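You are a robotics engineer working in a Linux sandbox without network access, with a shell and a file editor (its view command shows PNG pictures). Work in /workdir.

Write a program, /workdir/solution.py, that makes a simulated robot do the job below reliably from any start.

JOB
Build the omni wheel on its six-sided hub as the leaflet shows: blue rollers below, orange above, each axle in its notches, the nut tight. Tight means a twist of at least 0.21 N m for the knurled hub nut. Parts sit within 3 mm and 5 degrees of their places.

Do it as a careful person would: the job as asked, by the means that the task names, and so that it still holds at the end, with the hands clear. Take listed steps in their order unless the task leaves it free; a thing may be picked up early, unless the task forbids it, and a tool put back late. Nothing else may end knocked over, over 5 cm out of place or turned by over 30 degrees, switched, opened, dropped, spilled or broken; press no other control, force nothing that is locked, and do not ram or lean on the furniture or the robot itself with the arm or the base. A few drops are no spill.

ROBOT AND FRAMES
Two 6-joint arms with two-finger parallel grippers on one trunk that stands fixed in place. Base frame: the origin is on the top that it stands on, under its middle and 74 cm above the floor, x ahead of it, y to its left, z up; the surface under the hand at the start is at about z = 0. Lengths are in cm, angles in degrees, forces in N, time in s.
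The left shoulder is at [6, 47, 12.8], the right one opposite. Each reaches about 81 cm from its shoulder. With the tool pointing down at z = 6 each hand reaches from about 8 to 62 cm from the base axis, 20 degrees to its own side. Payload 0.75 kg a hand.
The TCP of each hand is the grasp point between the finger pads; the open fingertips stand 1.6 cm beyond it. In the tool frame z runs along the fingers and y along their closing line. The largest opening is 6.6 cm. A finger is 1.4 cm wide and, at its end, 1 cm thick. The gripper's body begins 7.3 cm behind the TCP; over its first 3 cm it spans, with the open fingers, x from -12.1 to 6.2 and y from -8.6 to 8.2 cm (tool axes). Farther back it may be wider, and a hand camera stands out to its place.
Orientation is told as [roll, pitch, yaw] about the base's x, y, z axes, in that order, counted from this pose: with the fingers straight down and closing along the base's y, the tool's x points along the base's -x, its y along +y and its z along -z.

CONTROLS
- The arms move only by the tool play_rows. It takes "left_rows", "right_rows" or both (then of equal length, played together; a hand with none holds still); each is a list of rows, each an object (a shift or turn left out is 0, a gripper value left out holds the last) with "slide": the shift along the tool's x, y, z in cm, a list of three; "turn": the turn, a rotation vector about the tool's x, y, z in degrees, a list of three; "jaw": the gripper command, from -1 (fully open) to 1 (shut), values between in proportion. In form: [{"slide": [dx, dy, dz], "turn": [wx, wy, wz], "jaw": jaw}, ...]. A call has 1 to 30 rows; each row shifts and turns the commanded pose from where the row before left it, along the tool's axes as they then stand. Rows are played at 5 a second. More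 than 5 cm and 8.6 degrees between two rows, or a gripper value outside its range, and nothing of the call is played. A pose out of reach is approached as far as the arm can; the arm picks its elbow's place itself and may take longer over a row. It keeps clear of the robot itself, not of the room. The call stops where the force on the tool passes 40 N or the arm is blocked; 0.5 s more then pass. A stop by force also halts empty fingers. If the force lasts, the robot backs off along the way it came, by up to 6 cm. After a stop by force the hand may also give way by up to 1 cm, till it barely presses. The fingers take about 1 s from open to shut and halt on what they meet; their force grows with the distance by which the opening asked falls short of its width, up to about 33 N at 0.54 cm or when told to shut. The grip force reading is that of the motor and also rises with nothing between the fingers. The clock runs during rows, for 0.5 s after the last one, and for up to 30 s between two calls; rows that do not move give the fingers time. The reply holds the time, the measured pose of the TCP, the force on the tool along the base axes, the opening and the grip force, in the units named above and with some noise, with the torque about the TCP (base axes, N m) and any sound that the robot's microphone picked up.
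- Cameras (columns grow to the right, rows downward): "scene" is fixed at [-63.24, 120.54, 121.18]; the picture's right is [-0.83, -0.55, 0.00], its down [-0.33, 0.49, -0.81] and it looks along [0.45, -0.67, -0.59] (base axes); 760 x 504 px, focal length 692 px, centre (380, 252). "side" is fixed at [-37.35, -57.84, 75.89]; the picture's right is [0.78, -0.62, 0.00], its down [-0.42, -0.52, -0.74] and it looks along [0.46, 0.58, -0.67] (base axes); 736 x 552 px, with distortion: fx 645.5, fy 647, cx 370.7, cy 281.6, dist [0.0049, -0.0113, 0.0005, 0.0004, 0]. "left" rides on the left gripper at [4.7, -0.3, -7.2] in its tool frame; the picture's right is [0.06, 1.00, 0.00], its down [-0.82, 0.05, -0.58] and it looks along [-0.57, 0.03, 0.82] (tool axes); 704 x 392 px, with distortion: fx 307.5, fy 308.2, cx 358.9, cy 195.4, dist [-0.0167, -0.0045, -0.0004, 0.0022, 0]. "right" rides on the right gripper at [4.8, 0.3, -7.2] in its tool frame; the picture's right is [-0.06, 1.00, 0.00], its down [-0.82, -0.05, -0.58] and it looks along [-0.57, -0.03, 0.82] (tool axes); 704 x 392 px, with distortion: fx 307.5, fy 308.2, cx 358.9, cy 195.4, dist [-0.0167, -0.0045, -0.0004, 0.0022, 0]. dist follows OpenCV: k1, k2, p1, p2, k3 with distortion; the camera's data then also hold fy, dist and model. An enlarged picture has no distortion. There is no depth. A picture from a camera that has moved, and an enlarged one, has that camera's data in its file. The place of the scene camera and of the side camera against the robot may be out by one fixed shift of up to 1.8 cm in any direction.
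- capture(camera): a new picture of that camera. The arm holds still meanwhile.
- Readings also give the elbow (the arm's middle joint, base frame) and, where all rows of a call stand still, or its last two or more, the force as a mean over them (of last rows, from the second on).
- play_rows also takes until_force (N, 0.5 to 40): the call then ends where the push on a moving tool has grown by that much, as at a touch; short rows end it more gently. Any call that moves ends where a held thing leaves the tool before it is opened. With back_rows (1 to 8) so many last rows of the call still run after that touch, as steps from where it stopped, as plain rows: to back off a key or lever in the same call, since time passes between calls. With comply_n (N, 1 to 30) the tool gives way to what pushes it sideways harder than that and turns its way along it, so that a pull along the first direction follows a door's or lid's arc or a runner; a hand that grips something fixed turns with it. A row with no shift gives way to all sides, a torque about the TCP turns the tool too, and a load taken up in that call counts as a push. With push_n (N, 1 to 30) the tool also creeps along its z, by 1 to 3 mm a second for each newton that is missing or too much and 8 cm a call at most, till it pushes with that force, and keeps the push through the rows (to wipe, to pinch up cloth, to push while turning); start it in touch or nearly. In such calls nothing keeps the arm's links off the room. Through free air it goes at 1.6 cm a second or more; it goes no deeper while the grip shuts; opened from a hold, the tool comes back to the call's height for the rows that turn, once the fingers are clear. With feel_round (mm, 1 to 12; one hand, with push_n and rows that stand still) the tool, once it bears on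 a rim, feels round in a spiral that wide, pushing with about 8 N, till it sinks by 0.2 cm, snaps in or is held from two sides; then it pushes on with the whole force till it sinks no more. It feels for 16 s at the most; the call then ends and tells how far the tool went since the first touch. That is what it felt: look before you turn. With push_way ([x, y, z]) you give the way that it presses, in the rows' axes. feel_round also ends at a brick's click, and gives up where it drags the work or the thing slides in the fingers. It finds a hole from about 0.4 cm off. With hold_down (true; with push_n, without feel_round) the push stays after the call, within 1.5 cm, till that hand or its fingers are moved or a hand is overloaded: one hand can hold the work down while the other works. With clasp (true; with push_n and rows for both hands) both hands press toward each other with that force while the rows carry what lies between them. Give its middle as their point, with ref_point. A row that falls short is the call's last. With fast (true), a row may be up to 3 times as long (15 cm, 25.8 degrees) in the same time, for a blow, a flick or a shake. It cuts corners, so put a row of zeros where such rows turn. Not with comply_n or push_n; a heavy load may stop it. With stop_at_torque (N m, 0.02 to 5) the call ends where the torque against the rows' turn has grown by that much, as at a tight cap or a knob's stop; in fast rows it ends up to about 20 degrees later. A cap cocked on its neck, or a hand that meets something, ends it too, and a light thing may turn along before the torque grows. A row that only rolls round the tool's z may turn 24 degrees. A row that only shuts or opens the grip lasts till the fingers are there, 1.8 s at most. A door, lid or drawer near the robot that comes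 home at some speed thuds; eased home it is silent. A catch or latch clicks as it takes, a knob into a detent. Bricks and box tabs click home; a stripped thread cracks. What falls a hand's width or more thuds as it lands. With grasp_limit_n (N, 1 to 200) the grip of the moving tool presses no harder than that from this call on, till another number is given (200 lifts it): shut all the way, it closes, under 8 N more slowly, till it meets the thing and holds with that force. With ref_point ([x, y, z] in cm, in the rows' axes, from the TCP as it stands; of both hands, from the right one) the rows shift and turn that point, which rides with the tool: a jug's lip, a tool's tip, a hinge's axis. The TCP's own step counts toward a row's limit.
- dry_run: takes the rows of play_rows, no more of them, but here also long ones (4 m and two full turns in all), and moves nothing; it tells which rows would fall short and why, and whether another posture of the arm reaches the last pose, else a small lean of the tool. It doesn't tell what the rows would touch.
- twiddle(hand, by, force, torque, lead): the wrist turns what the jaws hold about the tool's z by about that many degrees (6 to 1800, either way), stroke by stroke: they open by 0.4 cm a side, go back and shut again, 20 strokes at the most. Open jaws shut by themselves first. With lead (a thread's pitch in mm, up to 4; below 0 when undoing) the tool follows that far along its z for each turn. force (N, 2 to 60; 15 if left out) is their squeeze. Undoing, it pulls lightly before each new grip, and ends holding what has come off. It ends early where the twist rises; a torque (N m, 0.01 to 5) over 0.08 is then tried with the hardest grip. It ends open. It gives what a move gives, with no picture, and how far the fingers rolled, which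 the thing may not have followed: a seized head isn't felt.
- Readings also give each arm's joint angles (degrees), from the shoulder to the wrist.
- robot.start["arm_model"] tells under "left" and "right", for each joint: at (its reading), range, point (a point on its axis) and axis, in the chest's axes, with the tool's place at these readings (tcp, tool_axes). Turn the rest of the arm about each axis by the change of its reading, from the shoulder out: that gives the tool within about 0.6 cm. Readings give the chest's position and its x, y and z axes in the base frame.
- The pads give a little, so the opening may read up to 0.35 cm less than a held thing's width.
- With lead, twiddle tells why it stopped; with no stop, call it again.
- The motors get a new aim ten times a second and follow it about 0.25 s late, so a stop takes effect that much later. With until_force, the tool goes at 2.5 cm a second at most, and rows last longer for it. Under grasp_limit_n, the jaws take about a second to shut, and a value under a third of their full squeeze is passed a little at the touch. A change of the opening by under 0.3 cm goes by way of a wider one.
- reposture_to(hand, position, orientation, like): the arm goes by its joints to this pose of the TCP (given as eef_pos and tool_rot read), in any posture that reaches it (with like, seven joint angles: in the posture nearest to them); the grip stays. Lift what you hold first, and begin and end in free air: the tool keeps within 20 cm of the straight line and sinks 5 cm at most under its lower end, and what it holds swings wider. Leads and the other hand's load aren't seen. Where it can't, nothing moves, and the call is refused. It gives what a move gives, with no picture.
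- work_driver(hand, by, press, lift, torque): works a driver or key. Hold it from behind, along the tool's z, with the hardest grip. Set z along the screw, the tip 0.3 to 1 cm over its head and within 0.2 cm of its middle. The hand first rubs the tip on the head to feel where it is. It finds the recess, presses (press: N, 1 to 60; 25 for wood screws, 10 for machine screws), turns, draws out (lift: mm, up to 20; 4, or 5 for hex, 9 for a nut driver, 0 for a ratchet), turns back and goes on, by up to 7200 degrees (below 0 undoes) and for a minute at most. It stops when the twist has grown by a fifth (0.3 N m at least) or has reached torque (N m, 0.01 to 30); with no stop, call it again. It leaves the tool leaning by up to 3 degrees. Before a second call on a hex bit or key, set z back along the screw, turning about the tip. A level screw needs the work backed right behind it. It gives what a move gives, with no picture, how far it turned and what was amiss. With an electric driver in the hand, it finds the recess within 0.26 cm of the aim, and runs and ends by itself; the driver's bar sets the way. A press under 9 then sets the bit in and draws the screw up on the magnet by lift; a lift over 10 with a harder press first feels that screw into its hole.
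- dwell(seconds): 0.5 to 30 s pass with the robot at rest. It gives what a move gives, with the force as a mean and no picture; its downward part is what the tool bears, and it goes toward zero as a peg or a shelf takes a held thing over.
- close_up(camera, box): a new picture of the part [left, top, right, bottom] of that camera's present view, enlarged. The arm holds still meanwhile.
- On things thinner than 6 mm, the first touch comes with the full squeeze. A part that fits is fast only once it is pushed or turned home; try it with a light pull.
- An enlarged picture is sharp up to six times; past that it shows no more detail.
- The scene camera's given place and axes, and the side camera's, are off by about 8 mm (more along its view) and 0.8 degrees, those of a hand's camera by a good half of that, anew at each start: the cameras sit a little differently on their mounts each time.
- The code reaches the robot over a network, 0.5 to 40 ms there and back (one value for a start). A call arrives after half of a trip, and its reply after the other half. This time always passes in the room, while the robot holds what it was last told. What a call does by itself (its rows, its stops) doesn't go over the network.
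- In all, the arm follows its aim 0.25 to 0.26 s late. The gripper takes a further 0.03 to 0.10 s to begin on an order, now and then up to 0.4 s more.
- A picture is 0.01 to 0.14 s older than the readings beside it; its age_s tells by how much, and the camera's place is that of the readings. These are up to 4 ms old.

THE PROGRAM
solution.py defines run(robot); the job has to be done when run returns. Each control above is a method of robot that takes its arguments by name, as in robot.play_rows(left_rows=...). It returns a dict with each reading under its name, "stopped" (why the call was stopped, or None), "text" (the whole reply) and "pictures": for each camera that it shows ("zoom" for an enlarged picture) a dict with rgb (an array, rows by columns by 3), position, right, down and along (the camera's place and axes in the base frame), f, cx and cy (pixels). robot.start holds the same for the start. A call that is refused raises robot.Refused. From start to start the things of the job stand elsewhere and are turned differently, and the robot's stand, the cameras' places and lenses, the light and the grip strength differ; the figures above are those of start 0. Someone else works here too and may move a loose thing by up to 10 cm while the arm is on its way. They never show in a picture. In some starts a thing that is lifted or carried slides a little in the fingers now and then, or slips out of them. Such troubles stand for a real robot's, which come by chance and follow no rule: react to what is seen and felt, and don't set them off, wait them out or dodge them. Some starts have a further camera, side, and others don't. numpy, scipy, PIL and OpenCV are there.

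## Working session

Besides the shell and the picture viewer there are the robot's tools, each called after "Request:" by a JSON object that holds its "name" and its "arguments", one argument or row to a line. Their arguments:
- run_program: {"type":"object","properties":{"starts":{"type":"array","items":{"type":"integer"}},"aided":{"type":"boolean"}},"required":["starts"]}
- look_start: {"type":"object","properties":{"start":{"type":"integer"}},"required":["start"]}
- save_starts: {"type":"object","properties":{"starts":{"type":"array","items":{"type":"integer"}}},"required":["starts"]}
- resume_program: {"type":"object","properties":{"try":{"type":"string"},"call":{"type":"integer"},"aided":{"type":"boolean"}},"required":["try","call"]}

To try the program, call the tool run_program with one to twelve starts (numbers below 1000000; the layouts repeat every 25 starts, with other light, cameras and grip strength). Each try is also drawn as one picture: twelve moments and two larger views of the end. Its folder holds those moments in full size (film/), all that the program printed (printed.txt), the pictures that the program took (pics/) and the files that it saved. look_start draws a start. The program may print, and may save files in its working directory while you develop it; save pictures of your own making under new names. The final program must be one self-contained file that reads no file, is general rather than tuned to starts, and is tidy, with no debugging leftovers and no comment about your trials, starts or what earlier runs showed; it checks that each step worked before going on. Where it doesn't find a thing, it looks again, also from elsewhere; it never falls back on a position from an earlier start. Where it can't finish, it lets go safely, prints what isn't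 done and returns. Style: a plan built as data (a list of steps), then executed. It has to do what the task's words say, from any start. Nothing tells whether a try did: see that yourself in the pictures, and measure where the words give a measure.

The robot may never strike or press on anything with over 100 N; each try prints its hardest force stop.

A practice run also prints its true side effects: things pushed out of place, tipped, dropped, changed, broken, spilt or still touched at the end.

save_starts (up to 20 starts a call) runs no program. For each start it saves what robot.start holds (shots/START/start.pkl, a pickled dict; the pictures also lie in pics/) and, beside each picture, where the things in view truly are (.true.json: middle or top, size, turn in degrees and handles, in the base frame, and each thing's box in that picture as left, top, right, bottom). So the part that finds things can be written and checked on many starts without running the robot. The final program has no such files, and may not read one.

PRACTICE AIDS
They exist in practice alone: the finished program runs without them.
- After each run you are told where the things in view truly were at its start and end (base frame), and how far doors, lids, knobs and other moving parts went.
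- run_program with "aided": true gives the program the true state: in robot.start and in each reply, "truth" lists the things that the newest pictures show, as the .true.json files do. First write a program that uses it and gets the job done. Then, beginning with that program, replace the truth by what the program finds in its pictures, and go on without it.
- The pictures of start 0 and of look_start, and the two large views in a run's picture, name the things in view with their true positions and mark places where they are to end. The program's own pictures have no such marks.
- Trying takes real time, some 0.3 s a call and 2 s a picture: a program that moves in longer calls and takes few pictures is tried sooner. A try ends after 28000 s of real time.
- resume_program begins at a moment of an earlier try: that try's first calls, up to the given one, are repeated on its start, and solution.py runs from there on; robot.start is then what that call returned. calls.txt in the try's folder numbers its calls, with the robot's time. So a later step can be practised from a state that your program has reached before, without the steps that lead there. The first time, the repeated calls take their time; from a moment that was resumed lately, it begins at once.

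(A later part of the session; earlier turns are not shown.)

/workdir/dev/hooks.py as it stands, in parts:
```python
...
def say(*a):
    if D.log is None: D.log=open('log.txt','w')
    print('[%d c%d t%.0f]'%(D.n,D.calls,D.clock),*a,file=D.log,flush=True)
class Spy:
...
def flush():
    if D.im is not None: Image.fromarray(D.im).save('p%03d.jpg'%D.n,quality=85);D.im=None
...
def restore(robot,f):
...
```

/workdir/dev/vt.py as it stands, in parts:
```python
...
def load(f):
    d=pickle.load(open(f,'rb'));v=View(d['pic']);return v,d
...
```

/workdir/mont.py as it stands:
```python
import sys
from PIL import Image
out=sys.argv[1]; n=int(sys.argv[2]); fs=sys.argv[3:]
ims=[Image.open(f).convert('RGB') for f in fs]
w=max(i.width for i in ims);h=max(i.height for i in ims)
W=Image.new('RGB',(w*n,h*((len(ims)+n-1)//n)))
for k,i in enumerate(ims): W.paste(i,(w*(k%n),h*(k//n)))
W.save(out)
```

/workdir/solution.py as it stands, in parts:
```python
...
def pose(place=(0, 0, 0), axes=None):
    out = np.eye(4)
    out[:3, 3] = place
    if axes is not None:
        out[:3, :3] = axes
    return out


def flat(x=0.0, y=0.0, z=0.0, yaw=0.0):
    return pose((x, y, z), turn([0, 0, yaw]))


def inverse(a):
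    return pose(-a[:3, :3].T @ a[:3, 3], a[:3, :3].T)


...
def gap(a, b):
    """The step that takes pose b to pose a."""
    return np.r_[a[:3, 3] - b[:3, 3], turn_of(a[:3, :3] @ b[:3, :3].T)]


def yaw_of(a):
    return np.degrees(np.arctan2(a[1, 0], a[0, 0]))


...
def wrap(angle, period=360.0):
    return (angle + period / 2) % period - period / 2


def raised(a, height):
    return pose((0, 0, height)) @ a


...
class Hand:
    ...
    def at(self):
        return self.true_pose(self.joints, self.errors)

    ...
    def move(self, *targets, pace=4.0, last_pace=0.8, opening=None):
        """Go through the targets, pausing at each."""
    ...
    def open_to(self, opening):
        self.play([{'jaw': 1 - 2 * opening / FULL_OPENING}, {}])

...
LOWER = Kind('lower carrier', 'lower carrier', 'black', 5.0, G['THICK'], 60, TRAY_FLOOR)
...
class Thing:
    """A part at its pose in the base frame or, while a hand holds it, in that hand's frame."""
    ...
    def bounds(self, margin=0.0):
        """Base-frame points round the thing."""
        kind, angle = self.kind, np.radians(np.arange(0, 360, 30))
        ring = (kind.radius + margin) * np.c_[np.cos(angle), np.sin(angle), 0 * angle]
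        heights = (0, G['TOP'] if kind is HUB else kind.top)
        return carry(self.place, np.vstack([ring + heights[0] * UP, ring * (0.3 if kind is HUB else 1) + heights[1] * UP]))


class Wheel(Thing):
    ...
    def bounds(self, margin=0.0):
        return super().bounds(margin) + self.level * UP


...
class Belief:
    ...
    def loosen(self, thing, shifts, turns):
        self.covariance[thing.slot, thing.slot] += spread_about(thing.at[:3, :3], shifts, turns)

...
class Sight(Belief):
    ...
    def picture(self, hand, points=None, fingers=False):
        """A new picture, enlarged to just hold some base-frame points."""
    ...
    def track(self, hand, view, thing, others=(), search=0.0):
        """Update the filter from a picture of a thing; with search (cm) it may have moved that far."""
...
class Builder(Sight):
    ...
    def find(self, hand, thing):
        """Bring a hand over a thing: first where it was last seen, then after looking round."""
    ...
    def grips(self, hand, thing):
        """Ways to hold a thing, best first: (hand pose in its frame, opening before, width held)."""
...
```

```bash
cd /workdir; cat src/g_job.py; cat dev/hooks.py dev/e9.py dev/vt.py
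```

```text
# ---------------------------------------------------------------- handling

CRUISE = 10.5
NATURAL_YAW = -90.0
# x, y (to the hand's own side), z, yaw, pitch of the poses from which the table is searched
OUTLOOKS = [(16, 28, 20, -90, 20), (6, 25, 20, -90, 20), (17, 8, 20, -90, 20), (11, 16, 22, -90, 20),
            (23, 26, 24, -100, 20), (0, 24, 22, -100, 25), (17, 34, 22, -170, 15), (18, 14, 24, -170, 15),
            (19, -8, 22, -120, 15)]
PARKED = (20, 34, 20, -50, 0)
ROLLER_LEAN = 6.0
# lean about the axle and pitch about the closing line with which a roller may be taken
ROLLER_TILTS = list(itertools.product((0, 8, -8, 14, -14), (0, 9, -9, 15, -15, 21, -21)))


def own_side(hand, x, y, z, yaw, pitch):
    return pointing_down(x, y * hand.sign, z, yaw * hand.sign, pitch)


def unnatural(hand, at):
    """How far a hand pose's yaw is from the one that suits that arm best."""
    return abs(wrap(yaw_of(at) - 180 - NATURAL_YAW * hand.sign))


class Builder(Sight):
    """Moves the hands and the parts."""

    def __init__(self, robot):
        super().__init__(robot)
        self.sightings, self.part, self.taken_from = {}, None, None

    # ---- getting about

    def way_to(self, hand, target, then=()):
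        """Waypoints over everything on the table to a pose from which others can be reached; None if there are none."""
        if min(self.easel_room(carry(at, GRIPPER_CORNERS)) for at in (target, *then)) < 0.6:
            return None
        here = hand.at
        hop = np.linalg.norm((target - here)[:2, 3]) < 5 and min(here[2, 3], target[2, 3]) > 5
        if self.wheel and min(np.linalg.norm((at - self.wheel.at)[:2, 3]) for at in (here, target)) < 10:
            hop = hop and min(here[2, 3], target[2, 3]) > 8
        lift = [raised(here, CRUISE - here[2, 3])] if here[2, 3] < CRUISE - 1 else []
        drop = [raised(target, CRUISE - target[2, 3])] if target[2, 3] < CRUISE - 1 else []
        middle = [18, 17 * hand.sign, CRUISE + 3]
        ways = [[]] if hop else []
        ways += [lift + via + drop for via in ([], [pose(middle, here[:3, :3])], [pose(middle, target[:3, :3])],
                                               [pose(middle, here[:3, :3]), pose(middle, target[:3, :3])])]
        return next((way + [target] for way in ways if hand.can_reach(way + [target, *then])), None)

    def travel(self, hand, targets, opening=None):
        """Go to the first of the targets that can be reached."""
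        for target in targets:
            way = self.way_to(hand, target)
            if way:
                return hand.move(*way, last_pace=2.5, opening=opening)
        raise Trouble('no way leads there')

    def take_turn(self, hand):
        """Get the other hand out of the way and this one ready."""
        for each in self.hands:
            if not each.aligned:
                each.align_command()
            if each is not hand and np.linalg.norm((each.at - own_side(each, *PARKED))[:3, 3]) > 3:
                self.travel(each, [own_side(each, *PARKED)])

    # ---- finding

    def survey(self, hand, outlook, things):
        """Look from high up and note where things of these kinds may lie."""
        self.travel(hand, [own_side(hand, *outlook)], FULL_OPENING)
        view = self.picture(hand)
        middle = hand.at[:3, 3] + 4 * hand.camera[:3, 2] * [1, 1, 0]
        for thing in things:
            leads = self.leads(hand, view, thing, middle, 20)
            if not thing.kind.small:
                fit = self.recognise(hand, view, thing, leads)
                rest = leads[0][2, 3] if leads else 0
                place = hand.camera @ fit.at
                nearest = sorted(leads, key=lambda at: np.linalg.norm((at - place)[:2, 3]))[:1]
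                leads = [flat(*at[:2, 3], rest, yaw_of(place)) for at in nearest if fit.score > ENOUGH]
            known = self.sightings.get(thing.kind, [])
            self.sightings[thing.kind] = leads + [at for at in known if all(
                np.linalg.norm((at - lead)[:2, 3]) > 2.5 for lead in leads)]

    def viewpoints(self, hand, thing, at):
        """Poses from which a thing at a pose is seen well."""
        top = at[2, 3] + (G['TOP'] if thing is self.wheel else thing.kind.top)
        back = 0.5 if thing.kind.small else 3.0
        for rise, yaw, pitch in itertools.product((3.5, 8), (0, -35, 35, -70), (0, 14, -14)):
            above = pointing_down(*at[:2, 3], top + rise + thing.kind.radius / 3, (NATURAL_YAW + yaw) * hand.sign, pitch)
            yield above @ pose((back, 0, 0))

    def inspect(self, hand, thing, at):
        """Look closely for a thing near a pose, and take it into the filter if it is there."""
        self.travel(hand, self.viewpoints(hand, thing, at), FULL_OPENING)
        thing.at, thing.holder = at, None
        view = self.picture(hand, thing.bounds(2.0))
        others = [self.in_camera(hand, self.wheel)] if self.wheel and thing is not self.wheel else []
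        leads = sorted(self.leads(hand, view, thing, at[:3, 3], 2.5), key=lambda lead: np.linalg.norm((lead - at)[:2, 3]))
        fit = self.recognise(hand, view, thing, leads[:3], others)
        if fit.score < ENOUGH:
            return False
        found = thing.kind.nearest_like(hand.camera @ fit.at, at)
        rests = (0.0,) if thing is self.wheel else (thing.kind.rest, thing.kind.rest - TRAY_FLOOR)
        rest = min(rests, key=lambda height: abs(height - found[2, 3]))
        if thing.kind.small or tilt_of(found) > 7 or abs(found[2, 3] - rest) > 2:
            thing.at = found
            self.adopt(thing, [1, 1, 0.3], [3, 3, 8])
        else:
            thing.at = flat(*found[:2, 3], rest if hand.calibrated else rests[0], yaw_of(found))
            self.adopt(thing, [2, 2, 0.1], [0.2, 0.2, 8])
        expected = self.expect(hand, thing)
        guess = thing.kind.nearest_like(fit.at, expected[0])
        self.correct(expected, self.fit(view, thing, guess, expected[2], 0.15, expected[0], others))
        return True

    def find(self, hand, thing):
        """Bring a hand over a thing: first where it was last seen, then after looking round."""
        for outlook in [None] + OUTLOOKS:
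            try:
                if outlook:
                    self.survey(hand, outlook, [thing])
            except Trouble:
                if not hand.aligned:
                    raise
                continue
            leads = self.sightings.get(thing.kind, [])
            leads.sort(key=lambda at: np.linalg.norm(at[:2, 3] - [16, 0]))
            while leads:
                if self.inspect(hand, thing, leads.pop(0)):
                    return
        raise Trouble('the %s is nowhere to be seen' % thing.kind.name)

    def look_round(self, hand, thing, yaws):
        """See a thing from several sides, which tells the arm's errors."""
        for yaw in yaws:
            top = thing.at[2, 3] + (G['TOP'] if thing is self.wheel else thing.kind.top)
            target = pointing_down(*thing.at[:2, 3], top + 5.5, (NATURAL_YAW + yaw) * hand.sign) @ pose((3, 0, 0))
            way = self.way_to(hand, target)
            if way:
                hand.move(*way, last_pace=2.5)
                if not self.track(hand, self.picture(hand, thing.bounds(1.5)), thing, search=2.5):
                    raise Trouble('the %s was lost from sight' % thing.kind.name)

    def find_wheel(self, hand):
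        self.sightings[self.wheel.kind] = [self.wheel.at]
        self.find(hand, self.wheel)

    # ---- gripping

    def grips(self, hand, thing):
        """Ways to hold a thing, best first: (hand pose in its frame, opening before, width held)."""
        kind, found = thing.kind, []
        if kind.rolls:
            level = inverse(thing.at) @ kind.nearest_like(thing.at, flat(yaw=yaw_of(thing.at)))
            for (lean, pitch), flip in itertools.product(ROLLER_TILTS, (0, 180)):
                at = level @ pose(axes=turn([0, 0, flip]) @ FINGERS_DOWN @ turn([0, pitch, 0]) @ turn([lean, 0, 0]))
                cost = abs(lean) + 3 * abs(pitch) + unnatural(hand, thing.at @ at) / 2.5
                found.append((cost, at @ pose((0, 0, 0.55)), 3.3, 2 * G['RR']))
        elif kind is NUT:
            for yaw in range(0, 360, 20):
                at = pointing_down(0, 0, 0.5, yaw + 20) @ pose(-hand.roll_axis)
                found.append((unnatural(hand, thing.at @ at), at, 4.6, 2 * kind.radius))
        else:
            for yaw, pitch in itertools.product(range(0, 360, 60), (0, 10, -10)):
                if kind is HUB:
                    at, opening, width = pointing_down(0, 0, 2.6, yaw + 90, pitch), 3.2, 2 * G['POST']
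                else:
                    height = getattr(thing, 'level', 0) + max(kind.top - 0.95, 0.15)
                    at, opening, width = pointing_down(0, 0, height, yaw + 90 + POCKET_YAW[kind], pitch), 4.7, 3.5
                found.append((unnatural(hand, thing.at @ at) + 8 * abs(pitch), at, opening, width))
        return [grip[1:] for grip in sorted(found, key=lambda grip: grip[0])]

    def hits_post(self, at, opening):
        """Whether a finger at a hand pose would meet the hub's post."""
        rises = np.arange(0, 6, 0.5)
        faces = [np.c_[0 * rises, side * (opening / 2 + inset + slope * rises), -rises]
                 for side in (-1, 1) for inset, slope in ((0, 0.09), (0.15, 0.26), (0.15, 0.44))]
        x, y, z = carry(inverse(self.wheel.at) @ at, np.vstack(faces)).T
        return np.any(np.hypot(x, y) < np.interp(z, [G['POSTZ'], G['NECKZ'], G['TOP']], [1.05, 0.6, 0.6], right=0))

    def grasp(self, hand, thing):
        """Close the fingers on a thing that the hand is over."""
        clear = thing.kind.top + 1.2 if thing.kind.rolls else 2.0
        for grip, opening, width in self.grips(hand, thing):
            target = thing.at @ grip
            if thing.kind.rolls and self.hits_post(target, opening):
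                continue
            over = raised(target, max(clear + 1.5, G['TOP'] + 1.5 - target[2, 3] if thing is self.wheel else 0))
            margin = [nudged(target, np.r_[dx, dy, -0.2, 0, 0, 0]) for dx, dy in ((0.4, 0), (0, 0.4), (-0.4, 0), (0, -0.4))]
            way = self.way_to(hand, over, margin)
            if way:
                break
        else:
            raise Trouble('the %s cannot be reached' % thing.kind.name)
        hand.move(*way, raised(target, clear), last_pace=1.0, opening=opening)
        others = [self.in_camera(hand, self.wheel)] if thing is not self.wheel else []
        if not self.track(hand, self.picture(hand, thing.bounds(0.4)), thing, others):
            raise Trouble('the %s is no longer where it was' % thing.kind.name)
        if not hand.land(thing.at @ grip, 1.5, 0.2, 0.2):
            raise Trouble('the fingers do not get round the %s' % thing.kind.name)
        before = hand.at
        hand.open_to(0.0)
        if abs(hand.opening - width) > 0.7:
            raise Trouble('the fingers closed to %.1f cm on the %s' % (hand.opening, thing.kind.name))
        self.taken_from, hand.width = thing.at, hand.opening
        thing.at, thing.holder = inverse(before) @ thing.at, hand
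        thing.at[1, 3] = 0
        self.adopt(thing, [0.12, 0.12, 0.12], [3, 3, 3])

    def pick(self, hand, kind):
        self.part = Thing(kind, pose(), self.PART)
        self.find(hand, self.part)
        self.grasp(hand, self.part)
        hand.move(raised(hand.at, 2.5), last_pace=1.2)
        self.check_hold(hand)
        return self.part

    def check_hold(self, hand):
        if hand.opening < hand.width - 0.8:
            raise Trouble('the part has slipped out of the fingers')

    def aim(self, hand, thing, seat):
        """The hand pose that puts what it holds at a pose."""
        held = thing.at
        if thing.kind.rolls:
            held = thing.kind.nearest_like(held, pose(axes=np.c_[held[:3, 0], held[:3, 1], -UP]))
        return seat @ inverse(held)

    def see_both(self, hand):
        """Measure the held part and the wheel under it."""
        part, wheel = self.part, self.wheel
        self.check_hold(hand)
        self.loosen(part, [0.06] * 3, [1.5] * 3)
        self.loosen(wheel, [0.05, 0.05, 0.02], [0.2, 0.2, 0.7])
        view = self.picture(hand, np.vstack([part.bounds(0.3), wheel.bounds(0.3)]))
        if not self.track(hand, view, part, [self.in_camera(hand, wheel)]):
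            self.loosen(part, [0.4] * 3, [10] * 3)
            if not self.track(hand, view, part, [self.in_camera(hand, wheel)]):
                raise Trouble('the %s does not sit in the fingers as it did' % part.kind.name)
        if not self.track(hand, view, wheel, [self.in_camera(hand, part)], search=2.0):
            raise Trouble('the wheel is no longer where it was')

    def offset(self, seat):
        """How the part lies against its seat on the wheel, in the seat's axes."""
        at = inverse(self.wheel.at @ seat) @ self.part.place
        return gap(self.part.kind.nearest_like(at, pose()), pose())

    def let_go(self, hand, thing, rise):
        thing.at, thing.holder = thing.place, None
        self.adopt(thing, [0.15, 0.15, 0.2], [3, 3, 3])
        hand.open_to(hand.opening + 0.55)
        hand.move(raised(hand.at, 1.6), raised(hand.at, rise), pace=1.0, last_pace=2.5)

    def check_seat(self, hand, seat, limits):
        """Look at a part that was let go on the wheel; count it in if it is home."""
        part, wheel = self.part, self.wheel
        hand.open_to(FULL_OPENING)
        self.loosen(wheel, [0.12, 0.12, 0.03], [0.2, 0.2, 1.5])
        part.at = part.kind.nearest_like(wheel.at @ seat, part.at)
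        view = self.picture(hand, np.vstack([part.bounds(0.5), wheel.bounds(0.5)]))
        seen = self.track(hand, view, wheel, [self.in_camera(hand, part)], search=2.0)
        part.at = part.kind.nearest_like(wheel.at @ seat, part.at)
        seen = seen and self.track(hand, view, part, [self.in_camera(hand, wheel)])
        if not seen or np.any(np.abs(self.offset(seat)) > limits):
            self.sightings.setdefault(part.kind, []).append(part.at)
            raise Trouble('the %s is not home' % part.kind.name)
        wheel.add(part.kind, seat)

    def carry_over(self, hand, seats, rise):
        """Bring the held part over the first seat that can be reached; gives that seat and the way it is turned."""
        for seat, turned in seats:
            target = self.aim(hand, self.part, self.wheel.at @ seat @ turned)
            margin = [nudged(target, np.r_[dx, dy, -0.2, 0, 0, 0]) for dx, dy in ((0.4, 0), (0, 0.4), (-0.4, 0), (0, -0.4))]
            way = self.way_to(hand, raised(target, rise), margin)
            if way:
                hand.move(*way, last_pace=1.5)
                return seat, turned
        raise Trouble('the %s cannot be brought to its place' % self.part.kind.name)

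    # ---- the steps

    def get_ready(self, side, kinds):
        """Let a hand learn its errors and see what lies on its side."""
        hand = self.hands[side]
        for each in self.hands:
            if not each.aligned:
                each.align_command()
        if hand.at[0, 3] > 26:
            hand.move(nudged(hand.at, np.r_[24 - hand.at[0, 3], -np.clip(hand.at[1, 3] * hand.sign - 34, 0, 12) * hand.sign, 1, 0, 0, 0]), last_pace=3.0)
        for outlook in OUTLOOKS:
            self.travel(hand, [own_side(hand, *outlook)], FULL_OPENING)
            if self.measure_fingers(hand):
                break
        else:
            raise Trouble('the camera does not make out the fingers')
        self.survey(hand, OUTLOOKS[0], [Thing(kind, pose(), None) for kind in kinds])
        plate = Thing(kinds[0], pose(), self.PART)
        self.find(hand, plate)
        self.look_round(hand, plate, (-50, 50, 0))
        hand.calibrated, self.sightings[plate.kind] = True, [plate.at]
        self.travel(hand, [own_side(hand, *PARKED)])

    def stand_hub(self, side):
        """Find the hub and see that the hands will have room all round it."""
        hand = self.hands[side]
        self.take_turn(hand)
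        if self.easel is None:
            self.travel(hand, [own_side(hand, 13, 3, 20, -10, 0)])
            self.measure_easel(hand, self.picture(hand))
        hub = self.wheel or Wheel(pose(), self.WHEEL)
        self.survey(hand, OUTLOOKS[2], [hub])
        self.wheel = hub
        self.find(hand, hub)
        self.look_round(hand, hub, (-35,))
        x, y = hub.at[:2, 3]
        farthest = x + self.easel_room(hub.at[None, :3, 3]) - 11.2
        if 15.3 < x < farthest:
            return
        goal = flat(np.clip(x, 15.8, max(farthest - 0.4, 15.8)), y, 0, yaw_of(hub.at))
        self.grasp(hand, hub)
        hand.move(raised(hand.at, 0.8), raised(self.aim(hand, hub, goal), 0.8), self.aim(hand, hub, goal), pace=1.0)
        self.let_go(hand, hub, 9.0)
        self.find_wheel(hand)

    def put_plate(self, side, kind):
        """Slide a carrier or the cover down the post."""
        hand, wheel = self.hands[side], self.wheel
        self.take_turn(hand)
        self.find_wheel(hand)
        part = self.pick(hand, kind)
        seat = flat(z=wheel.height)
        turns = sorted((flat(yaw=60 * k) for k in range(6)),
                       key=lambda turned: unnatural(hand, self.aim(hand, part, wheel.at @ turned)))
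        _, turned = self.carry_over(hand, [(seat, turned) for turned in turns], G['TOP'] + 1.0 - wheel.height)
        for _ in range(4):
            self.see_both(hand)
            entry = self.aim(hand, part, wheel.at @ flat(z=G['NECKZ'] + 0.35) @ turned)
            hand.land(entry, 1.5, 0.12, 0.25)
            hand.move(self.aim(hand, part, wheel.at @ raised(seat, 0.08) @ turned), last_pace=0.6)
            self.see_both(hand)
            if self.offset(seat)[2] < 0.35:
                break
            hand.move(raised(entry, 1.5))
        else:
            raise Trouble('the %s does not go down the post' % kind.name)
        self.let_go(hand, part, G['TOP'] + 3.5 - hand.at[2, 3])
        self.check_seat(hand, seat, [0.2, 0.2, 0.18, 2, 2, 5])

    def put_roller(self, side, kind):
        """Lay a roller's axle into a pair of free notches."""
        hand, wheel = self.hands[side], self.wheel
        self.take_turn(hand)
        part = self.pick(hand, kind)
        options = [(seat, pose(axes=turn([ROLLER_LEAN, 0, 0]) @ turn([0, 0, flip])))
                   for seat in wheel.free_notches() for flip in (0, 180)]
        options.sort(key=lambda option: unnatural(hand, self.aim(hand, part, wheel.at @ option[0] @ option[1])))
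        seat, turned = self.carry_over(hand, options, 3.0)
        self.see_both(hand)
        for _ in range(5):
            hand.move(self.aim(hand, part, wheel.at @ raised(seat, 1.6) @ turned))
            hand.move(self.aim(hand, part, wheel.at @ raised(seat, 0.15) @ turned), last_pace=0.6)
            self.see_both(hand)
            if np.all(np.abs(self.offset(seat) - [0, 0, 0.1, 0, 0, 0]) < [0.13, 0.13, 0.25, 90, 5, 4]):
                break
        else:
            raise Trouble('the %s does not go into its notches' % kind.name)
        self.let_go(hand, part, 6.0)
        self.check_seat(hand, seat, [0.2, 0.15, 0.17, 90, 5, 4])


# ================= dev hooks
import pickle,time,traceback,os,glob
from PIL import Image
np.set_printoptions(precision=2,suppress=True,linewidth=190)
class D: n=0;calls=0;log=None;truth={};view=None;im=None;clock=0;robot=None
def say(*a):
    if D.log is None: D.log=open('log.txt','w')
    print('[%d c%d t%.0f]'%(D.n,D.calls,D.clock),*a,file=D.log,flush=True)
class Spy:
    def __init__(s,r): s.r=r;s.start=r.start;s.Refused=r.Refused;s.keep(r.start)
    def keep(s,r):
        D.clock=r.get('clock',D.clock)
        if r.get('truth'): D.truth=r['truth']
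    def __getattr__(s,n):
        def f(**k):
            D.calls+=1;r=getattr(s.r,n)(**k);s.keep(r)
            if r.get('stopped') or (n!='dry_run' and 'short' in r['text']): say('!!',n,r['stopped'],r['text'][:300])
            if 'sound' in r['text'] or 'hear' in r['text']: say('sound',[l for l in r['text'].split('\n') if 'sound' in l or 'hear' in l])
            return r
        return f
def flush():
    if D.im is not None: Image.fromarray(D.im).save('p%03d.jpg'%D.n,quality=85);D.im=None
def wrapm(cls,name):
    def deco(f):
        old=getattr(cls,name);setattr(cls,name,lambda *a,**k:f(old,*a,**k))
    return deco
@wrapm(Sight,'picture')
def _(old,s,hand,*a,**k):
    flush();v=old(s,hand,*a,**k);D.n+=1;D.im=(255*(v.rgb/255.)**.75).astype(np.uint8);D.view=v;return v
@wrapm(Belief,'correct')
def _(old,s,e,fit):
    say('   fit %.2f n%d inn'%(fit.score,fit.count),gap(fit.at,e[0]),'sd',np.sqrt(np.diag(e[2]))[[0,1,2,5]]);old(s,e,fit)
    rows=getattr(fit,'rows',None)
    if rows is not None:
        for p in D.view.pixels(carry(fit.at,rows[::2,:3])): cv2.circle(D.im,tuple(np.round(p).astype(int)),0,(255,0,255),-1)
_fs=fit_shape
def fit_shape(view,shape,guess,prior,reach=.3,others=(),anchor=None):
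    f=_fs(view,shape,guess,prior,reach,others,anchor)
    if f.count: f.rows=LAST[0]
    return f
LAST=[None];_ve=visible_edges
def visible_edges(*a):
    LAST[0]=_ve(*a);return LAST[0]
@wrapm(Sight,'fit')
def _(old,s,view,thing,*a,**k):
    f=old(s,view,thing,*a,**k);D.scores=getattr(D,'scores',[])+[round(f.score,2)];return f
for _n in ('track','recognise','inspect','survey','grasp','see_both','check_seat','measure_fingers','measure_easel'):
    def mk(n):
        @wrapm(Builder,n)
        def _(old,s,hand,*a,**k):
            D.scores=[];t=time.process_time();r=old(s,hand,*a,**k)
            th=[x for x in a if isinstance(x,Thing)]
            if n in('track','recognise'): say('  ',n,'wheel' if th[0] is s.wheel else th[0].kind.name,r if n=='track' else '',np.array(D.scores),'%.1fs'%(time.process_time()-t))
            if n=='inspect': say(n,th[0].kind.name,r,th[0].at[:3,3],'%.1f'%yaw_of(th[0].at))
            if n=='survey': say(n,{k.name:[at[:2,3].round(1).tolist() for at in v] for k,v in s.sightings.items()})
            if n=='grasp': say(n,th[0].kind.name,'w',hand.opening,'in hand',th[0].at[:3,3])
            if n=='see_both': say(n,'in hand',s.part.at[:3,3],'w',hand.opening,'wheel',s.wheel.at[:3,3],'%.1f'%yaw_of(s.wheel.at))
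            if n=='measure_easel': say(n,r and s.easel[:2,3],r and yaw_of(s.easel))
            return r
    mk(_n)
@wrapm(Builder,'offset')
def _(old,s,seat):
    r=old(s,seat);say('OFFSET',r);return r
@wrapm(Hand,'move')
def _(old,h,*t,**k):
    old(h,*t,**k);say(' move',h.side[0],t[-1][:3,3].round(1),'yaw %.0f'%wrap(yaw_of(t[-1])-180),'miss',gap(h.at,t[-1])[:3])
def truth_line():
    hub=[t for t in D.truth if 'sided' in t['name']]
    if hub:
        c=np.array(hub[0]['centre']);say('TRUTH hub',c,hub[0]['yaw'],hub[0]['tilt'],[(t['name'][:3],'r%.1f'%np.hypot(*(t['centre']-c)[:2]),t['centre'][2],t['yaw'],t['tilt']) for t in D.truth if t is not hub[0] and np.hypot(*(t['centre']-c)[:2])<7])
def snapshot(b,k):
    r=b.robot;b.robot=None
    for h in b.hands: h.robot=None
    kinds={v:n for n,v in globals().items() if isinstance(v,Kind)}
    st=dict(cov=b.covariance,easel=b.easel,sight={kinds[k]:v for k,v in b.sightings.items()},hands=[{n:getattr(h,n) for n in ('errors','command','aligned','joints_at_look','calibrated','width','mount')}|dict(g=h.lag.gains,s=h.lag.spreads) for h in b.hands],wheel=b.wheel and (b.wheel.at,[(kinds[k],a) for k,a in b.wheel.members]),start={k:v for k,v in r.start.items()},calls=D.calls,step=k)
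    pickle.dump(st,open('state%02d.pkl'%k,'wb'));b.robot=r
    for h in b.hands: h.robot=r
def restore(robot,f):
    st=pickle.load(open(f,'rb'));now=robot.start;robot.start=st['start'];b=Builder(robot);b.covariance=st['cov'];b.easel=st['easel'];b.sightings={globals()[k]:v for k,v in st['sight'].items()};D.calls=st['calls']
    r=robot.dwell(seconds=.5)
    for h,d in zip(b.hands,st['hands']):
        h.lag.gains,h.lag.spreads=d.pop('g'),d.pop('s');h.__dict__.update(d);h.read(r)
    if st['wheel']:
        b.wheel=Wheel(st['wheel'][0],b.WHEEL);b.things[b.WHEEL.start]=b.wheel
        for k,a in st['wheel'][1][1:]: b.wheel.add(globals()[k],a)
    return b,st['step']
def run(robot):
    robot=Spy(robot);b=Builder(robot)
    plan=[('get_ready',0,[LOWER,BLUE,NUT]),('get_ready',1,[MIDDLE,STAR,ORANGE]),('stand_hub',0),('put_plate',0,LOWER)]+[('put_roller',0,BLUE)]*6+[('put_plate',1,MIDDLE)]+[('put_roller',1,ORANGE)]*6+[('put_plate',1,STAR)]
    try:
        for k,(n,*a) in enumerate(plan):
            snapshot(b,k);say('STEP',k,n);getattr(b,n)(*a);truth_line()
        snapshot(b,k+1)
    except Exception: say(traceback.format_exc());print(k,traceback.format_exc()[-600:])
    flush()
    for h in b.hands: say(h.errors,'\n',h.lag.gains.T)
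import sys,pickle,glob,time
exec(''.join(open('/workdir/src/'+f).read() for f in sorted(__import__('os').listdir('/workdir/src'))))
from PIL import Image
np.set_printoptions(precision=2,suppress=True,linewidth=170)
def load(f):
    d=pickle.load(open(f,'rb'));v=View(d['pic']);return v,d
def draw(v,items,scale=2):
    im=cv2.resize((255*(v.rgb/255.)**0.7).astype(np.uint8),None,fx=scale,fy=scale,interpolation=cv2.INTER_CUBIC)
    for shape,at,*o in items:
        rows=visible_edges(v,shape,at,*o)
        for p in v.pixels(carry(at,rows[:,:3])):
            cv2.circle(im,tuple(np.round(((p+.5)*scale-.5)*8).astype(int)),8,(255,0,255),-1,cv2.LINE_AA,3)
    return im
def find_plate(v,shape,top,c,reach=3):
    rows=shape.edges(np.array([0,0,50.]));rows=rows[(abs(rows[:,2]-top)<1e-3)]
    best=None
    for s,x,y,yaw in match_outline(v,v.reported,rows,0.44+top,c,reach,np.arange(0,60,3.))[:1]:
        g=inverse(v.reported)@flat(x,y,0.44,yaw)
        f=fit_shape(v,shape,g,prior_about(np.eye(3),[1]*3,[5]*3),0.4)
        f.s0=s
        if best is None or f.score>best.score: best=f
    return best

def prior_about(a,s,t): return np.linalg.inv(spread_about(a,s,t))
```

View /workdir/runs/013_start3/p019.jpg

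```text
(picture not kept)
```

View /workdir/runs/013_start3/film.png

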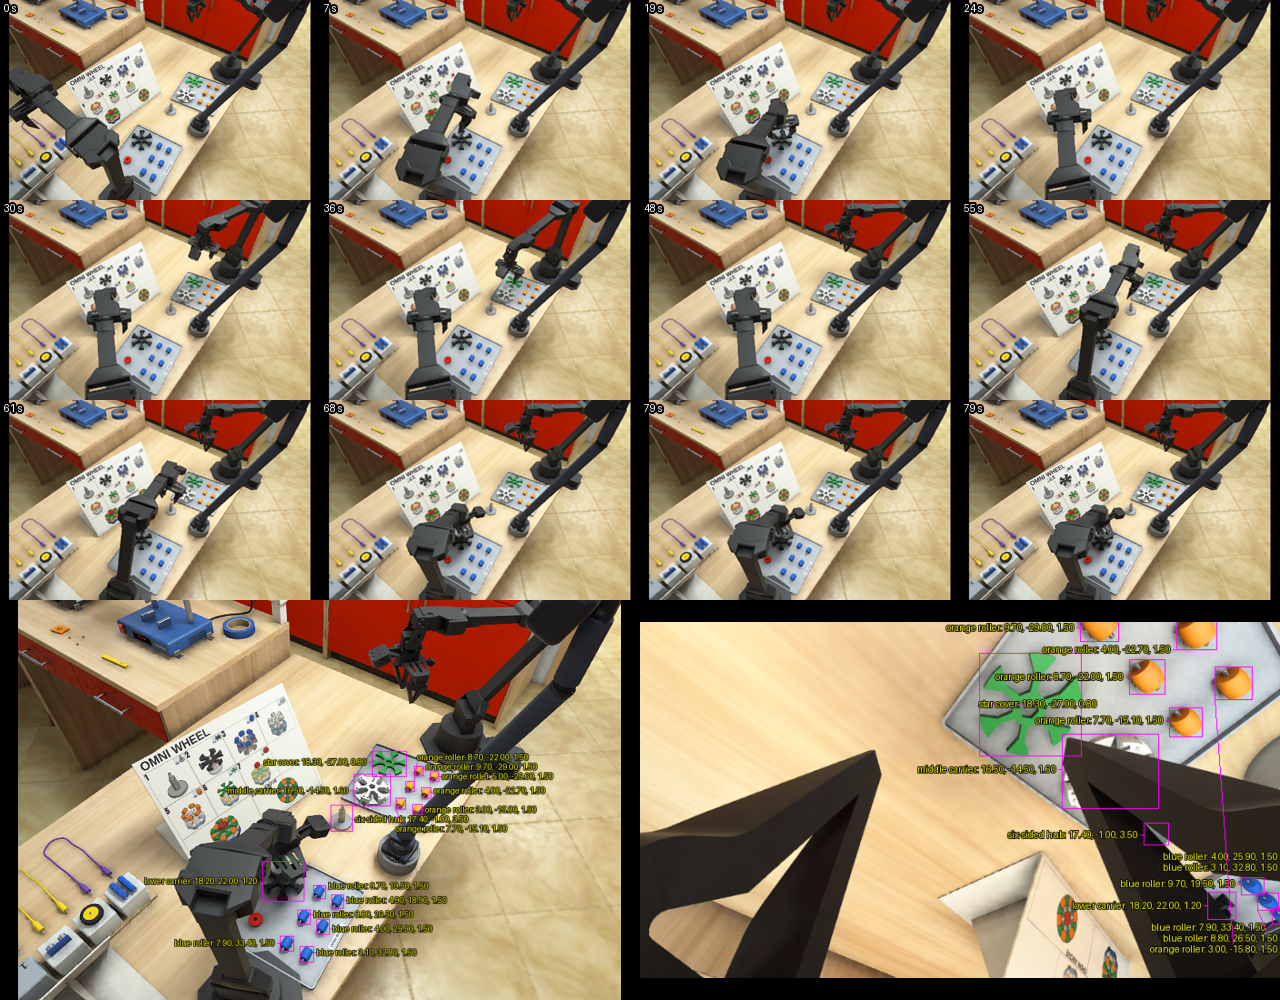

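```bash
cd /workdir; cat > dev/e10.py <<'EOF'
def run(robot):
    robot=Spy(robot);b,k=restore(robot,'/workdir/runs/013_start3/state03.pkl')
    h=b.hands[0];h.lag.learn=lambda *a:None
    try:
        p=b.part=Thing(LOWER,pose(),b.PART);b.find(h,p)
        g=b.grips(h,p)[0][0]
        def probe(tag,grip,op):
            h.move(raised(p.at@grip,2.2),opening=op);h.open_to(op)
            b.loosen(p,[.2,.2,.02],[.1,.1,3]);b.track(h,b.picture(h,p.bounds(.4)),p,search=1.5)
            h.move(raised(p.at@grip,1.4));h.move(p.at@grip,last_pace=.4)
            before=p.at.copy();b.loosen(p,[.2,.2,.02],[.1,.1,3]);ok=b.track(h,b.picture(h,p.bounds(.4)),p)
            rel=inverse(g)@inverse(p.at)@h.at
            say('PROBE',tag,'op %.2f'%h.opening,ok,'rel',rel[:2,3],'depth %.2f'%(1.6-(inverse(p.at)@h.at)[2,3]),'plate moved',gap(p.at,before)[[0,1,5]])
            h.move(raised(h.at,2.2))
        for dx in (-1.1,-.9,-.7,-.5,-.3,0,.3,.5,.7,.9,1.1): probe('x%.1f'%dx,g@pose((dx,0,0)),6.0)
        for op in (0,.4,.8,1.2,1.6,2.0,2.4): probe('y',g@pose((3.9*np.cos(np.pi/6)*0,3.9,0))@flat(yaw=90*np.sign(wrap(yaw_of(p.at@g)-90))),op)
    except Exception: say(traceback.format_exc())
    flush()
EOF
cat > mk.sh <<'EOF'
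#!/bin/bash
cd /workdir; cat src/*.py dev/hooks.py dev/$1.py > solution.py
EOF
chmod +x mk.sh; ./mk.sh e10; python -c "
import pickle;print(pickle.load(open('/workdir/runs/013_start3/state03.pkl','rb'))['calls'])"; sed -n 54,58p runs/013_start3/calls.txt | cut -c1-200
```

```text
56
54 57.3 s dry_run
55 59.1 s play_rows
56 59.1 s close_up
57 59.7 s dry_run
58 61.4 s play_rows
```

Request:
{"name": "resume_program", "arguments": {
  "try": "013_start3",
  "call": 56
}}

```text
start 3: the program ran to its end; ended at 197 s after 130 calls; force stops 0; side effects: none; picture: runs/014_start3/film.png
truly, at the start (base frame, cm): six-sided hub middle [17.4, -1.0, 3.5], turned -77.0 degrees; lower carrier middle [18.2, 21.8, 1.2], turned -83.0 degrees; middle carrier middle [16.5, -14.5, 1.6], turned -82.0 degrees; star cover middle [18.3, -27.0, 0.8], turned -82.0 degrees; blue roller middle [3.1, 32.8, 1.5], turned -83.0 degrees; blue roller middle [4.0, 25.9, 1.5], turned -83.0 degrees; blue roller middle [4.9, 18.9, 1.5], turned -83.0 degrees; blue roller middle [7.9, 33.4, 1.5], turned -83.0 degrees; blue roller middle [8.8, 26.5, 1.5], turned -83.0 degrees; blue roller middle [9.7, 19.5, 1.5], turned -83.0 degrees; orange roller middle [3.0, -15.8, 1.5], turned -82.0 degrees; orange roller middle [4.0, -22.7, 1.5], turned -82.0 degrees; orange roller middle [5.0, -29.6, 1.5], turned -82.0 degrees; orange roller middle [7.7, -15.1, 1.5], turned -82.0 degrees; orange roller middle [8.7, -22.0, 1.5], turned -82.0 degrees; orange roller middle [9.7, -29.0, 1.5], turned -82.0 degrees
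truly, at the end (base frame, cm): six-sided hub middle [17.4, -1.0, 3.5], turned -77.0 degrees; lower carrier middle [18.2, 22.1, 1.2], turned -81.0 degrees; middle carrier middle [16.5, -14.5, 1.6], turned -82.0 degrees; star cover middle [18.3, -27.0, 0.8], turned -82.0 degrees; blue roller middle [3.2, 32.7, 1.5], turned -83.0 degrees; blue roller middle [4.1, 25.7, 1.5], turned -83.0 degrees; blue roller middle [5.0, 18.8, 1.5], turned -83.0 degrees; blue roller middle [8.0, 33.3, 1.5], turned -83.0 degrees; blue roller middle [8.9, 26.4, 1.5], turned -83.0 degrees; blue roller middle [9.7, 19.4, 1.5], turned -83.0 degrees; orange roller middle [3.0, -15.8, 1.5], turned -82.0 degrees; orange roller middle [4.0, -22.7, 1.5], turned -82.0 degrees; orange roller middle [5.0, -29.6, 1.5], turned -82.0 degrees; orange roller middle [7.7, -15.1, 1.5], turned -82.0 degrees; orange roller middle [8.7, -22.0, 1.5], turned -82.0 degrees; orange roller middle [9.7, -29.0, 1.5], turned -82.0 degrees
```

```bash
cd /workdir; grep -E "PROBE|Trace|!!" runs/014_start3/log.txt; ls runs/014_start3 | head -60 | tr '\n' ' '
```

```text
[3 c66 t70] PROBE x-1.1 op 6.00 True rel [-1.44  0.25] depth -0.09 plate moved [ 0.02 -0.02 -0.03]
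[5 c73 t78] PROBE x-0.9 op 5.96 True rel [-1.08  0.36] depth -0.08 plate moved [-0.02 -0.02  0.02]
[7 c80 t86] PROBE x-0.7 op 5.90 True rel [-0.96  0.43] depth -0.06 plate moved [-0.02  0.03  0.03]
[9 c87 t94] PROBE x-0.5 op 6.02 True rel [-0.59  0.34] depth -0.07 plate moved [ 0.01 -0.03 -0.02]
[11 c94 t101] PROBE x-0.3 op 6.08 True rel [-0.6   0.47] depth -0.09 plate moved [-0.01  0.03  0.03]
[13 c101 t109] PROBE x0.0 op 6.10 True rel [-0.16  0.45] depth -0.03 plate moved [ 0.01 -0.01  0.04]
[15 c108 t116] PROBE x0.3 op 5.98 True rel [0.11 0.4 ] depth 0.95 plate moved [0.02 0.03 0.02]
[17 c115 t123] PROBE x0.5 op 5.98 True rel [0.25 0.45] depth 0.86 plate moved [-0.    0.    0.04]
[19 c122 t130] PROBE x0.7 op 5.98 True rel [0.4  0.38] depth 0.87 plate moved [ 0.02 -0.    0.01]
[21 c129 t137] PROBE x0.9 op 5.98 True rel [0.67 0.5 ] depth 0.89 plate moved [ 0.03  0.01 -0.01]
[23 c136 t144] PROBE x1.1 op 6.08 True rel [0.92 0.44] depth -0.03 plate moved [-0.    0.   -0.02]
[25 c143 t152] PROBE y op 0.00 True rel [-0.02  3.99] depth 1.01 plate moved [ 0.01 -0.06  0.1 ]
[27 c150 t159] PROBE y op 0.41 True rel [-0.02  3.99] depth 0.84 plate moved [ 0.01 -0.01  0.04]
[29 c157 t166] PROBE y op 0.89 True rel [-0.09  4.15] depth -0.10 plate moved [ 0.01 -0.01  0.16]
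[31 c164 t173] PROBE y op 1.28 True rel [0.01 3.88] depth -0.12 plate moved [ 0.   -0.    0.06]
[33 c171 t181] PROBE y op 1.61 True rel [0.06 3.92] depth -0.13 plate moved [-0.01  0.01  0.04]
[35 c178 t188] PROBE y op 2.07 True rel [-0.08  3.97] depth -0.15 plate moved [-0.04 -0.02  0.17]
[37 c185 t195] PROBE y op 2.46 True rel [-0.07  3.9 ] depth -0.14 plate moved [ 0.02  0.02 -0.09]
calls.txt film film.png log.txt p001.jpg p002.jpg p003.jpg p004.jpg p005.jpg p006.jpg p007.jpg p008.jpg p009.jpg p010.jpg p011.jpg p012.jpg p013.jpg p014.jpg p015.jpg p016.jpg p017.jpg p018.jpg p019.jpg p020.jpg p021.jpg p022.jpg p023.jpg p024.jpg p025.jpg p026.jpg p027.jpg p028.jpg p029.jpg p030.jpg p031.jpg p032.jpg p033.jpg p034.jpg p035.jpg p036.jpg p037.jpg pics printed.txt solution.py 
```

```bash
cd /workdir; sed -n 1,75p runs/014_start3/log.txt | cut -c1-170
```

```text
[0 c59 t63]  move l [17.8 24.8  7.2] yaw -90 miss [ 0.13 -0.13 -0.04]
[1 c60 t63]    recognise lower carrier  [0.83] 0.1s
[1 c60 t63]    fit 0.83 n750 inn [-0.   -0.02  0.02 -0.05  0.02  0.01] sd [2.04 1.65 1.18 6.64]
[1 c60 t63] inspect lower carrier True [17.74 21.9   0.43] 35.9
[1 c61 t66]  move l [17.3 20.9  3.3] yaw -114 miss [ 0.11 -0.02  0.1 ]
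[2 c63 t67]    recognise lower carrier  [0.68] 0.1s
[2 c63 t67]    fit 0.69 n482 inn [ 0.18  0.01 -0.13  0.14 -0.05 -0.1 ] sd [0.23 0.17 0.13 2.44]
[2 c63 t67]    track lower carrier True [0.68] 0.3s
[2 c64 t68]  move l [17.5 20.7  2.5] yaw -114 miss [-0.16 -0.18  0.13]
[2 c65 t70]  move l [17.5 20.7  1.1] yaw -114 miss [-0.17 -0.16  1.04]
[3 c66 t70]    fit 0.75 n452 inn [-0.   -0.   -0.03  0.05 -0.08 -0.03] sd [0.2  0.17 0.12 2.44]
[3 c66 t70]    track lower carrier True [0.75] 0.1s
[3 c66 t70] PROBE x-1.1 op 6.00 True rel [-1.44  0.25] depth -0.09 plate moved [ 0.02 -0.02 -0.03]
[3 c67 t72]  move l [17.7 20.2  4.4] yaw -114 miss [-0.03  0.05  0.01]
[3 c68 t74]  move l [17.6 20.8  3.3] yaw -114 miss [-0.11 -0.11  0.23]
[4 c70 t74]    recognise lower carrier  [0.69] 0.1s
[4 c70 t74]    fit 0.69 n504 inn [ 0.03  0.01 -0.01  0.04  0.05 -0.04] sd [0.2  0.17 0.12 2.44]
[4 c70 t74]    track lower carrier True [0.69] 0.4s
[4 c71 t76]  move l [17.7 20.8  2.6] yaw -114 miss [-0.11 -0.08  0.18]
[4 c72 t78]  move l [17.7 20.8  1.2] yaw -114 miss [-0.03 -0.05  1.03]
[5 c73 t78]    fit 0.77 n474 inn [-0.01  0.02  0.01  0.03 -0.02 -0.03] sd [0.2  0.17 0.12 2.44]
[5 c73 t78]    track lower carrier True [0.77] 0.1s
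[5 c73 t78] PROBE x-0.9 op 5.96 True rel [-1.08  0.36] depth -0.08 plate moved [-0.02 -0.02  0.02]
[5 c74 t80]  move l [17.9 20.5  4.4] yaw -114 miss [-0.06  0.1  -0.02]
[5 c75 t82]  move l [17.7 21.   3.4] yaw -113 miss [-0.03 -0.14  0.07]
[6 c77 t82]    recognise lower carrier  [0.77] 0.1s
[6 c77 t82]    fit 0.77 n520 inn [-0.01 -0.01 -0.02  0.01  0.01  0.06] sd [0.2  0.17 0.12 2.44]
[6 c77 t82]    track lower carrier True [0.77] 0.3s
[6 c78 t84]  move l [17.7 21.   2.6] yaw -114 miss [-0.04 -0.08  0.14]
[6 c79 t86]  move l [17.7 21.   1.2] yaw -114 miss [ 0.01 -0.16  1.02]
[7 c80 t86]    fit 0.71 n488 inn [-0.02 -0.03  0.02 -0.02  0.01 -0.05] sd [0.2  0.17 0.12 2.44]
[7 c80 t86]    track lower carrier True [0.71] 0.1s
[7 c80 t86] PROBE x-0.7 op 5.90 True rel [-0.96  0.43] depth -0.06 plate moved [-0.02  0.03  0.03]
[7 c81 t88]  move l [18.  20.6  4.4] yaw -114 miss [ 0.    0.04 -0.09]
[7 c82 t90]  move l [17.8 21.2  3.3] yaw -114 miss [0.06 0.   0.04]
[8 c84 t90]    recognise lower carrier  [0.78] 0.1s
[8 c84 t90]    fit 0.78 n544 inn [-0.   -0.03 -0.04 -0.03 -0.01  0.09] sd [0.2  0.17 0.12 2.45]
[8 c84 t90]    track lower carrier True [0.78] 0.3s
[8 c85 t92]  move l [17.8 21.3  2.6] yaw -114 miss [ 0.03 -0.03  0.09]
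[8 c86 t94]  move l [17.8 21.3  1.2] yaw -114 miss [0.03 0.02 1.03]
[9 c87 t94]    fit 0.76 n538 inn [ 0.03  0.01  0.03 -0.02 -0.03 -0.  ] sd [0.2  0.17 0.12 2.44]
[9 c87 t94]    track lower carrier True [0.76] 0.1s
[9 c87 t94] PROBE x-0.5 op 6.02 True rel [-0.59  0.34] depth -0.07 plate moved [ 0.01 -0.03 -0.02]
[9 c88 t96]  move l [18.1 21.   4.4] yaw -114 miss [-0.23 -0.15  0.04]
[9 c89 t97]  move l [17.9 21.4  3.3] yaw -114 miss [ 0.01 -0.05  0.02]
[10 c91 t98]    recognise lower carrier  [0.69] 0.0s
[10 c91 t98]    fit 0.69 n555 inn [ 0.    0.02 -0.01 -0.04  0.04  0.03] sd [0.2  0.17 0.12 2.45]
[10 c91 t98]    track lower carrier True [0.69] 0.3s
[10 c92 t100]  move l [17.9 21.4  2.6] yaw -114 miss [ 0.02 -0.1   0.07]
[10 c93 t101]  move l [17.9 21.4  1.2] yaw -114 miss [ 0.04 -0.18  1.07]
[11 c94 t101]    fit 0.76 n539 inn [-0.02 -0.02 -0.01 -0.01  0.03 -0.02] sd [0.2  0.17 0.12 2.43]
[11 c94 t101]    track lower carrier True [0.76] 0.1s
[11 c94 t101] PROBE x-0.3 op 6.08 True rel [-0.6   0.47] depth -0.09 plate moved [-0.01  0.03  0.03]
[11 c95 t103]  move l [18.2 21.   4.4] yaw -114 miss [-0.15 -0.1   0.04]
[11 c96 t105]  move l [18.  21.7  3.4] yaw -114 miss [ 0.06 -0.05  0.06]
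[12 c98 t106]    recognise lower carrier  [0.73] 0.1s
[12 c98 t106]    fit 0.73 n585 inn [ 0.01 -0.    0.02 -0.    0.03  0.05] sd [0.2  0.17 0.12 2.44]
[12 c98 t106]    track lower carrier True [0.73] 0.3s
[12 c99 t107]  move l [18.  21.7  2.5] yaw -114 miss [ 0.09 -0.11  0.01]
[12 c100 t109]  move l [18.  21.7  1.1] yaw -114 miss [ 0.06 -0.1   0.99]
[13 c101 t109]    fit 0.73 n575 inn [ 0.01  0.01  0.    0.01  0.06 -0.  ] sd [0.2  0.17 0.12 2.44]
[13 c101 t109]    track lower carrier True [0.73] 0.1s
[13 c101 t109] PROBE x0.0 op 6.10 True rel [-0.16  0.45] depth -0.03 plate moved [ 0.01 -0.01  0.04]
[13 c102 t111]  move l [18.4 21.4  4.3] yaw -114 miss [-0.18  0.02 -0.08]
[13 c103 t112]  move l [18.1 22.   3.3] yaw -114 miss [-0.02 -0.13  0.07]
[14 c105 t113]    recognise lower carrier  [0.73] 0.1s
[14 c105 t113]    fit 0.73 n596 inn [-0.01  0.03  0.01 -0.02  0.03 -0.03] sd [0.2  0.17 0.12 2.44]
[14 c105 t113]    track lower carrier True [0.73] 0.3s
[14 c106 t115]  move l [18.1 21.9  2.5] yaw -114 miss [-0.01 -0.03  0.1 ]
[14 c107 t116]  move l [18.1 21.9  1.1] yaw -114 miss [ 0.03 -0.03  0.02]
[15 c108 t116]    fit 0.72 n585 inn [ 0.   -0.03 -0.04 -0.05  0.   -0.01] sd [0.2  0.17 0.12 2.44]
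[15 c108 t116]    track lower carrier True [0.72] 0.1s
[15 c108 t116] PROBE x0.3 op 5.98 True rel [0.11 0.4 ] depth 0.95 plate moved [0.02 0.03 0.02]
[15 c109 t118]  move l [18.4 21.6  3.4] yaw -113 miss [-0.16  0.   -0.11]
[15 c110 t119]  move l [18.2 22.2  3.4] yaw -114 miss [-0.02 -0.1   0.07]
```

```bash
cd /workdir; python mont.py v/m.png 2 runs/014_start3/p013.jpg runs/014_start3/p017.jpg runs/014_start3/p027.jpg runs/014_start3/p031.jpg
```

```text
(no output)
```

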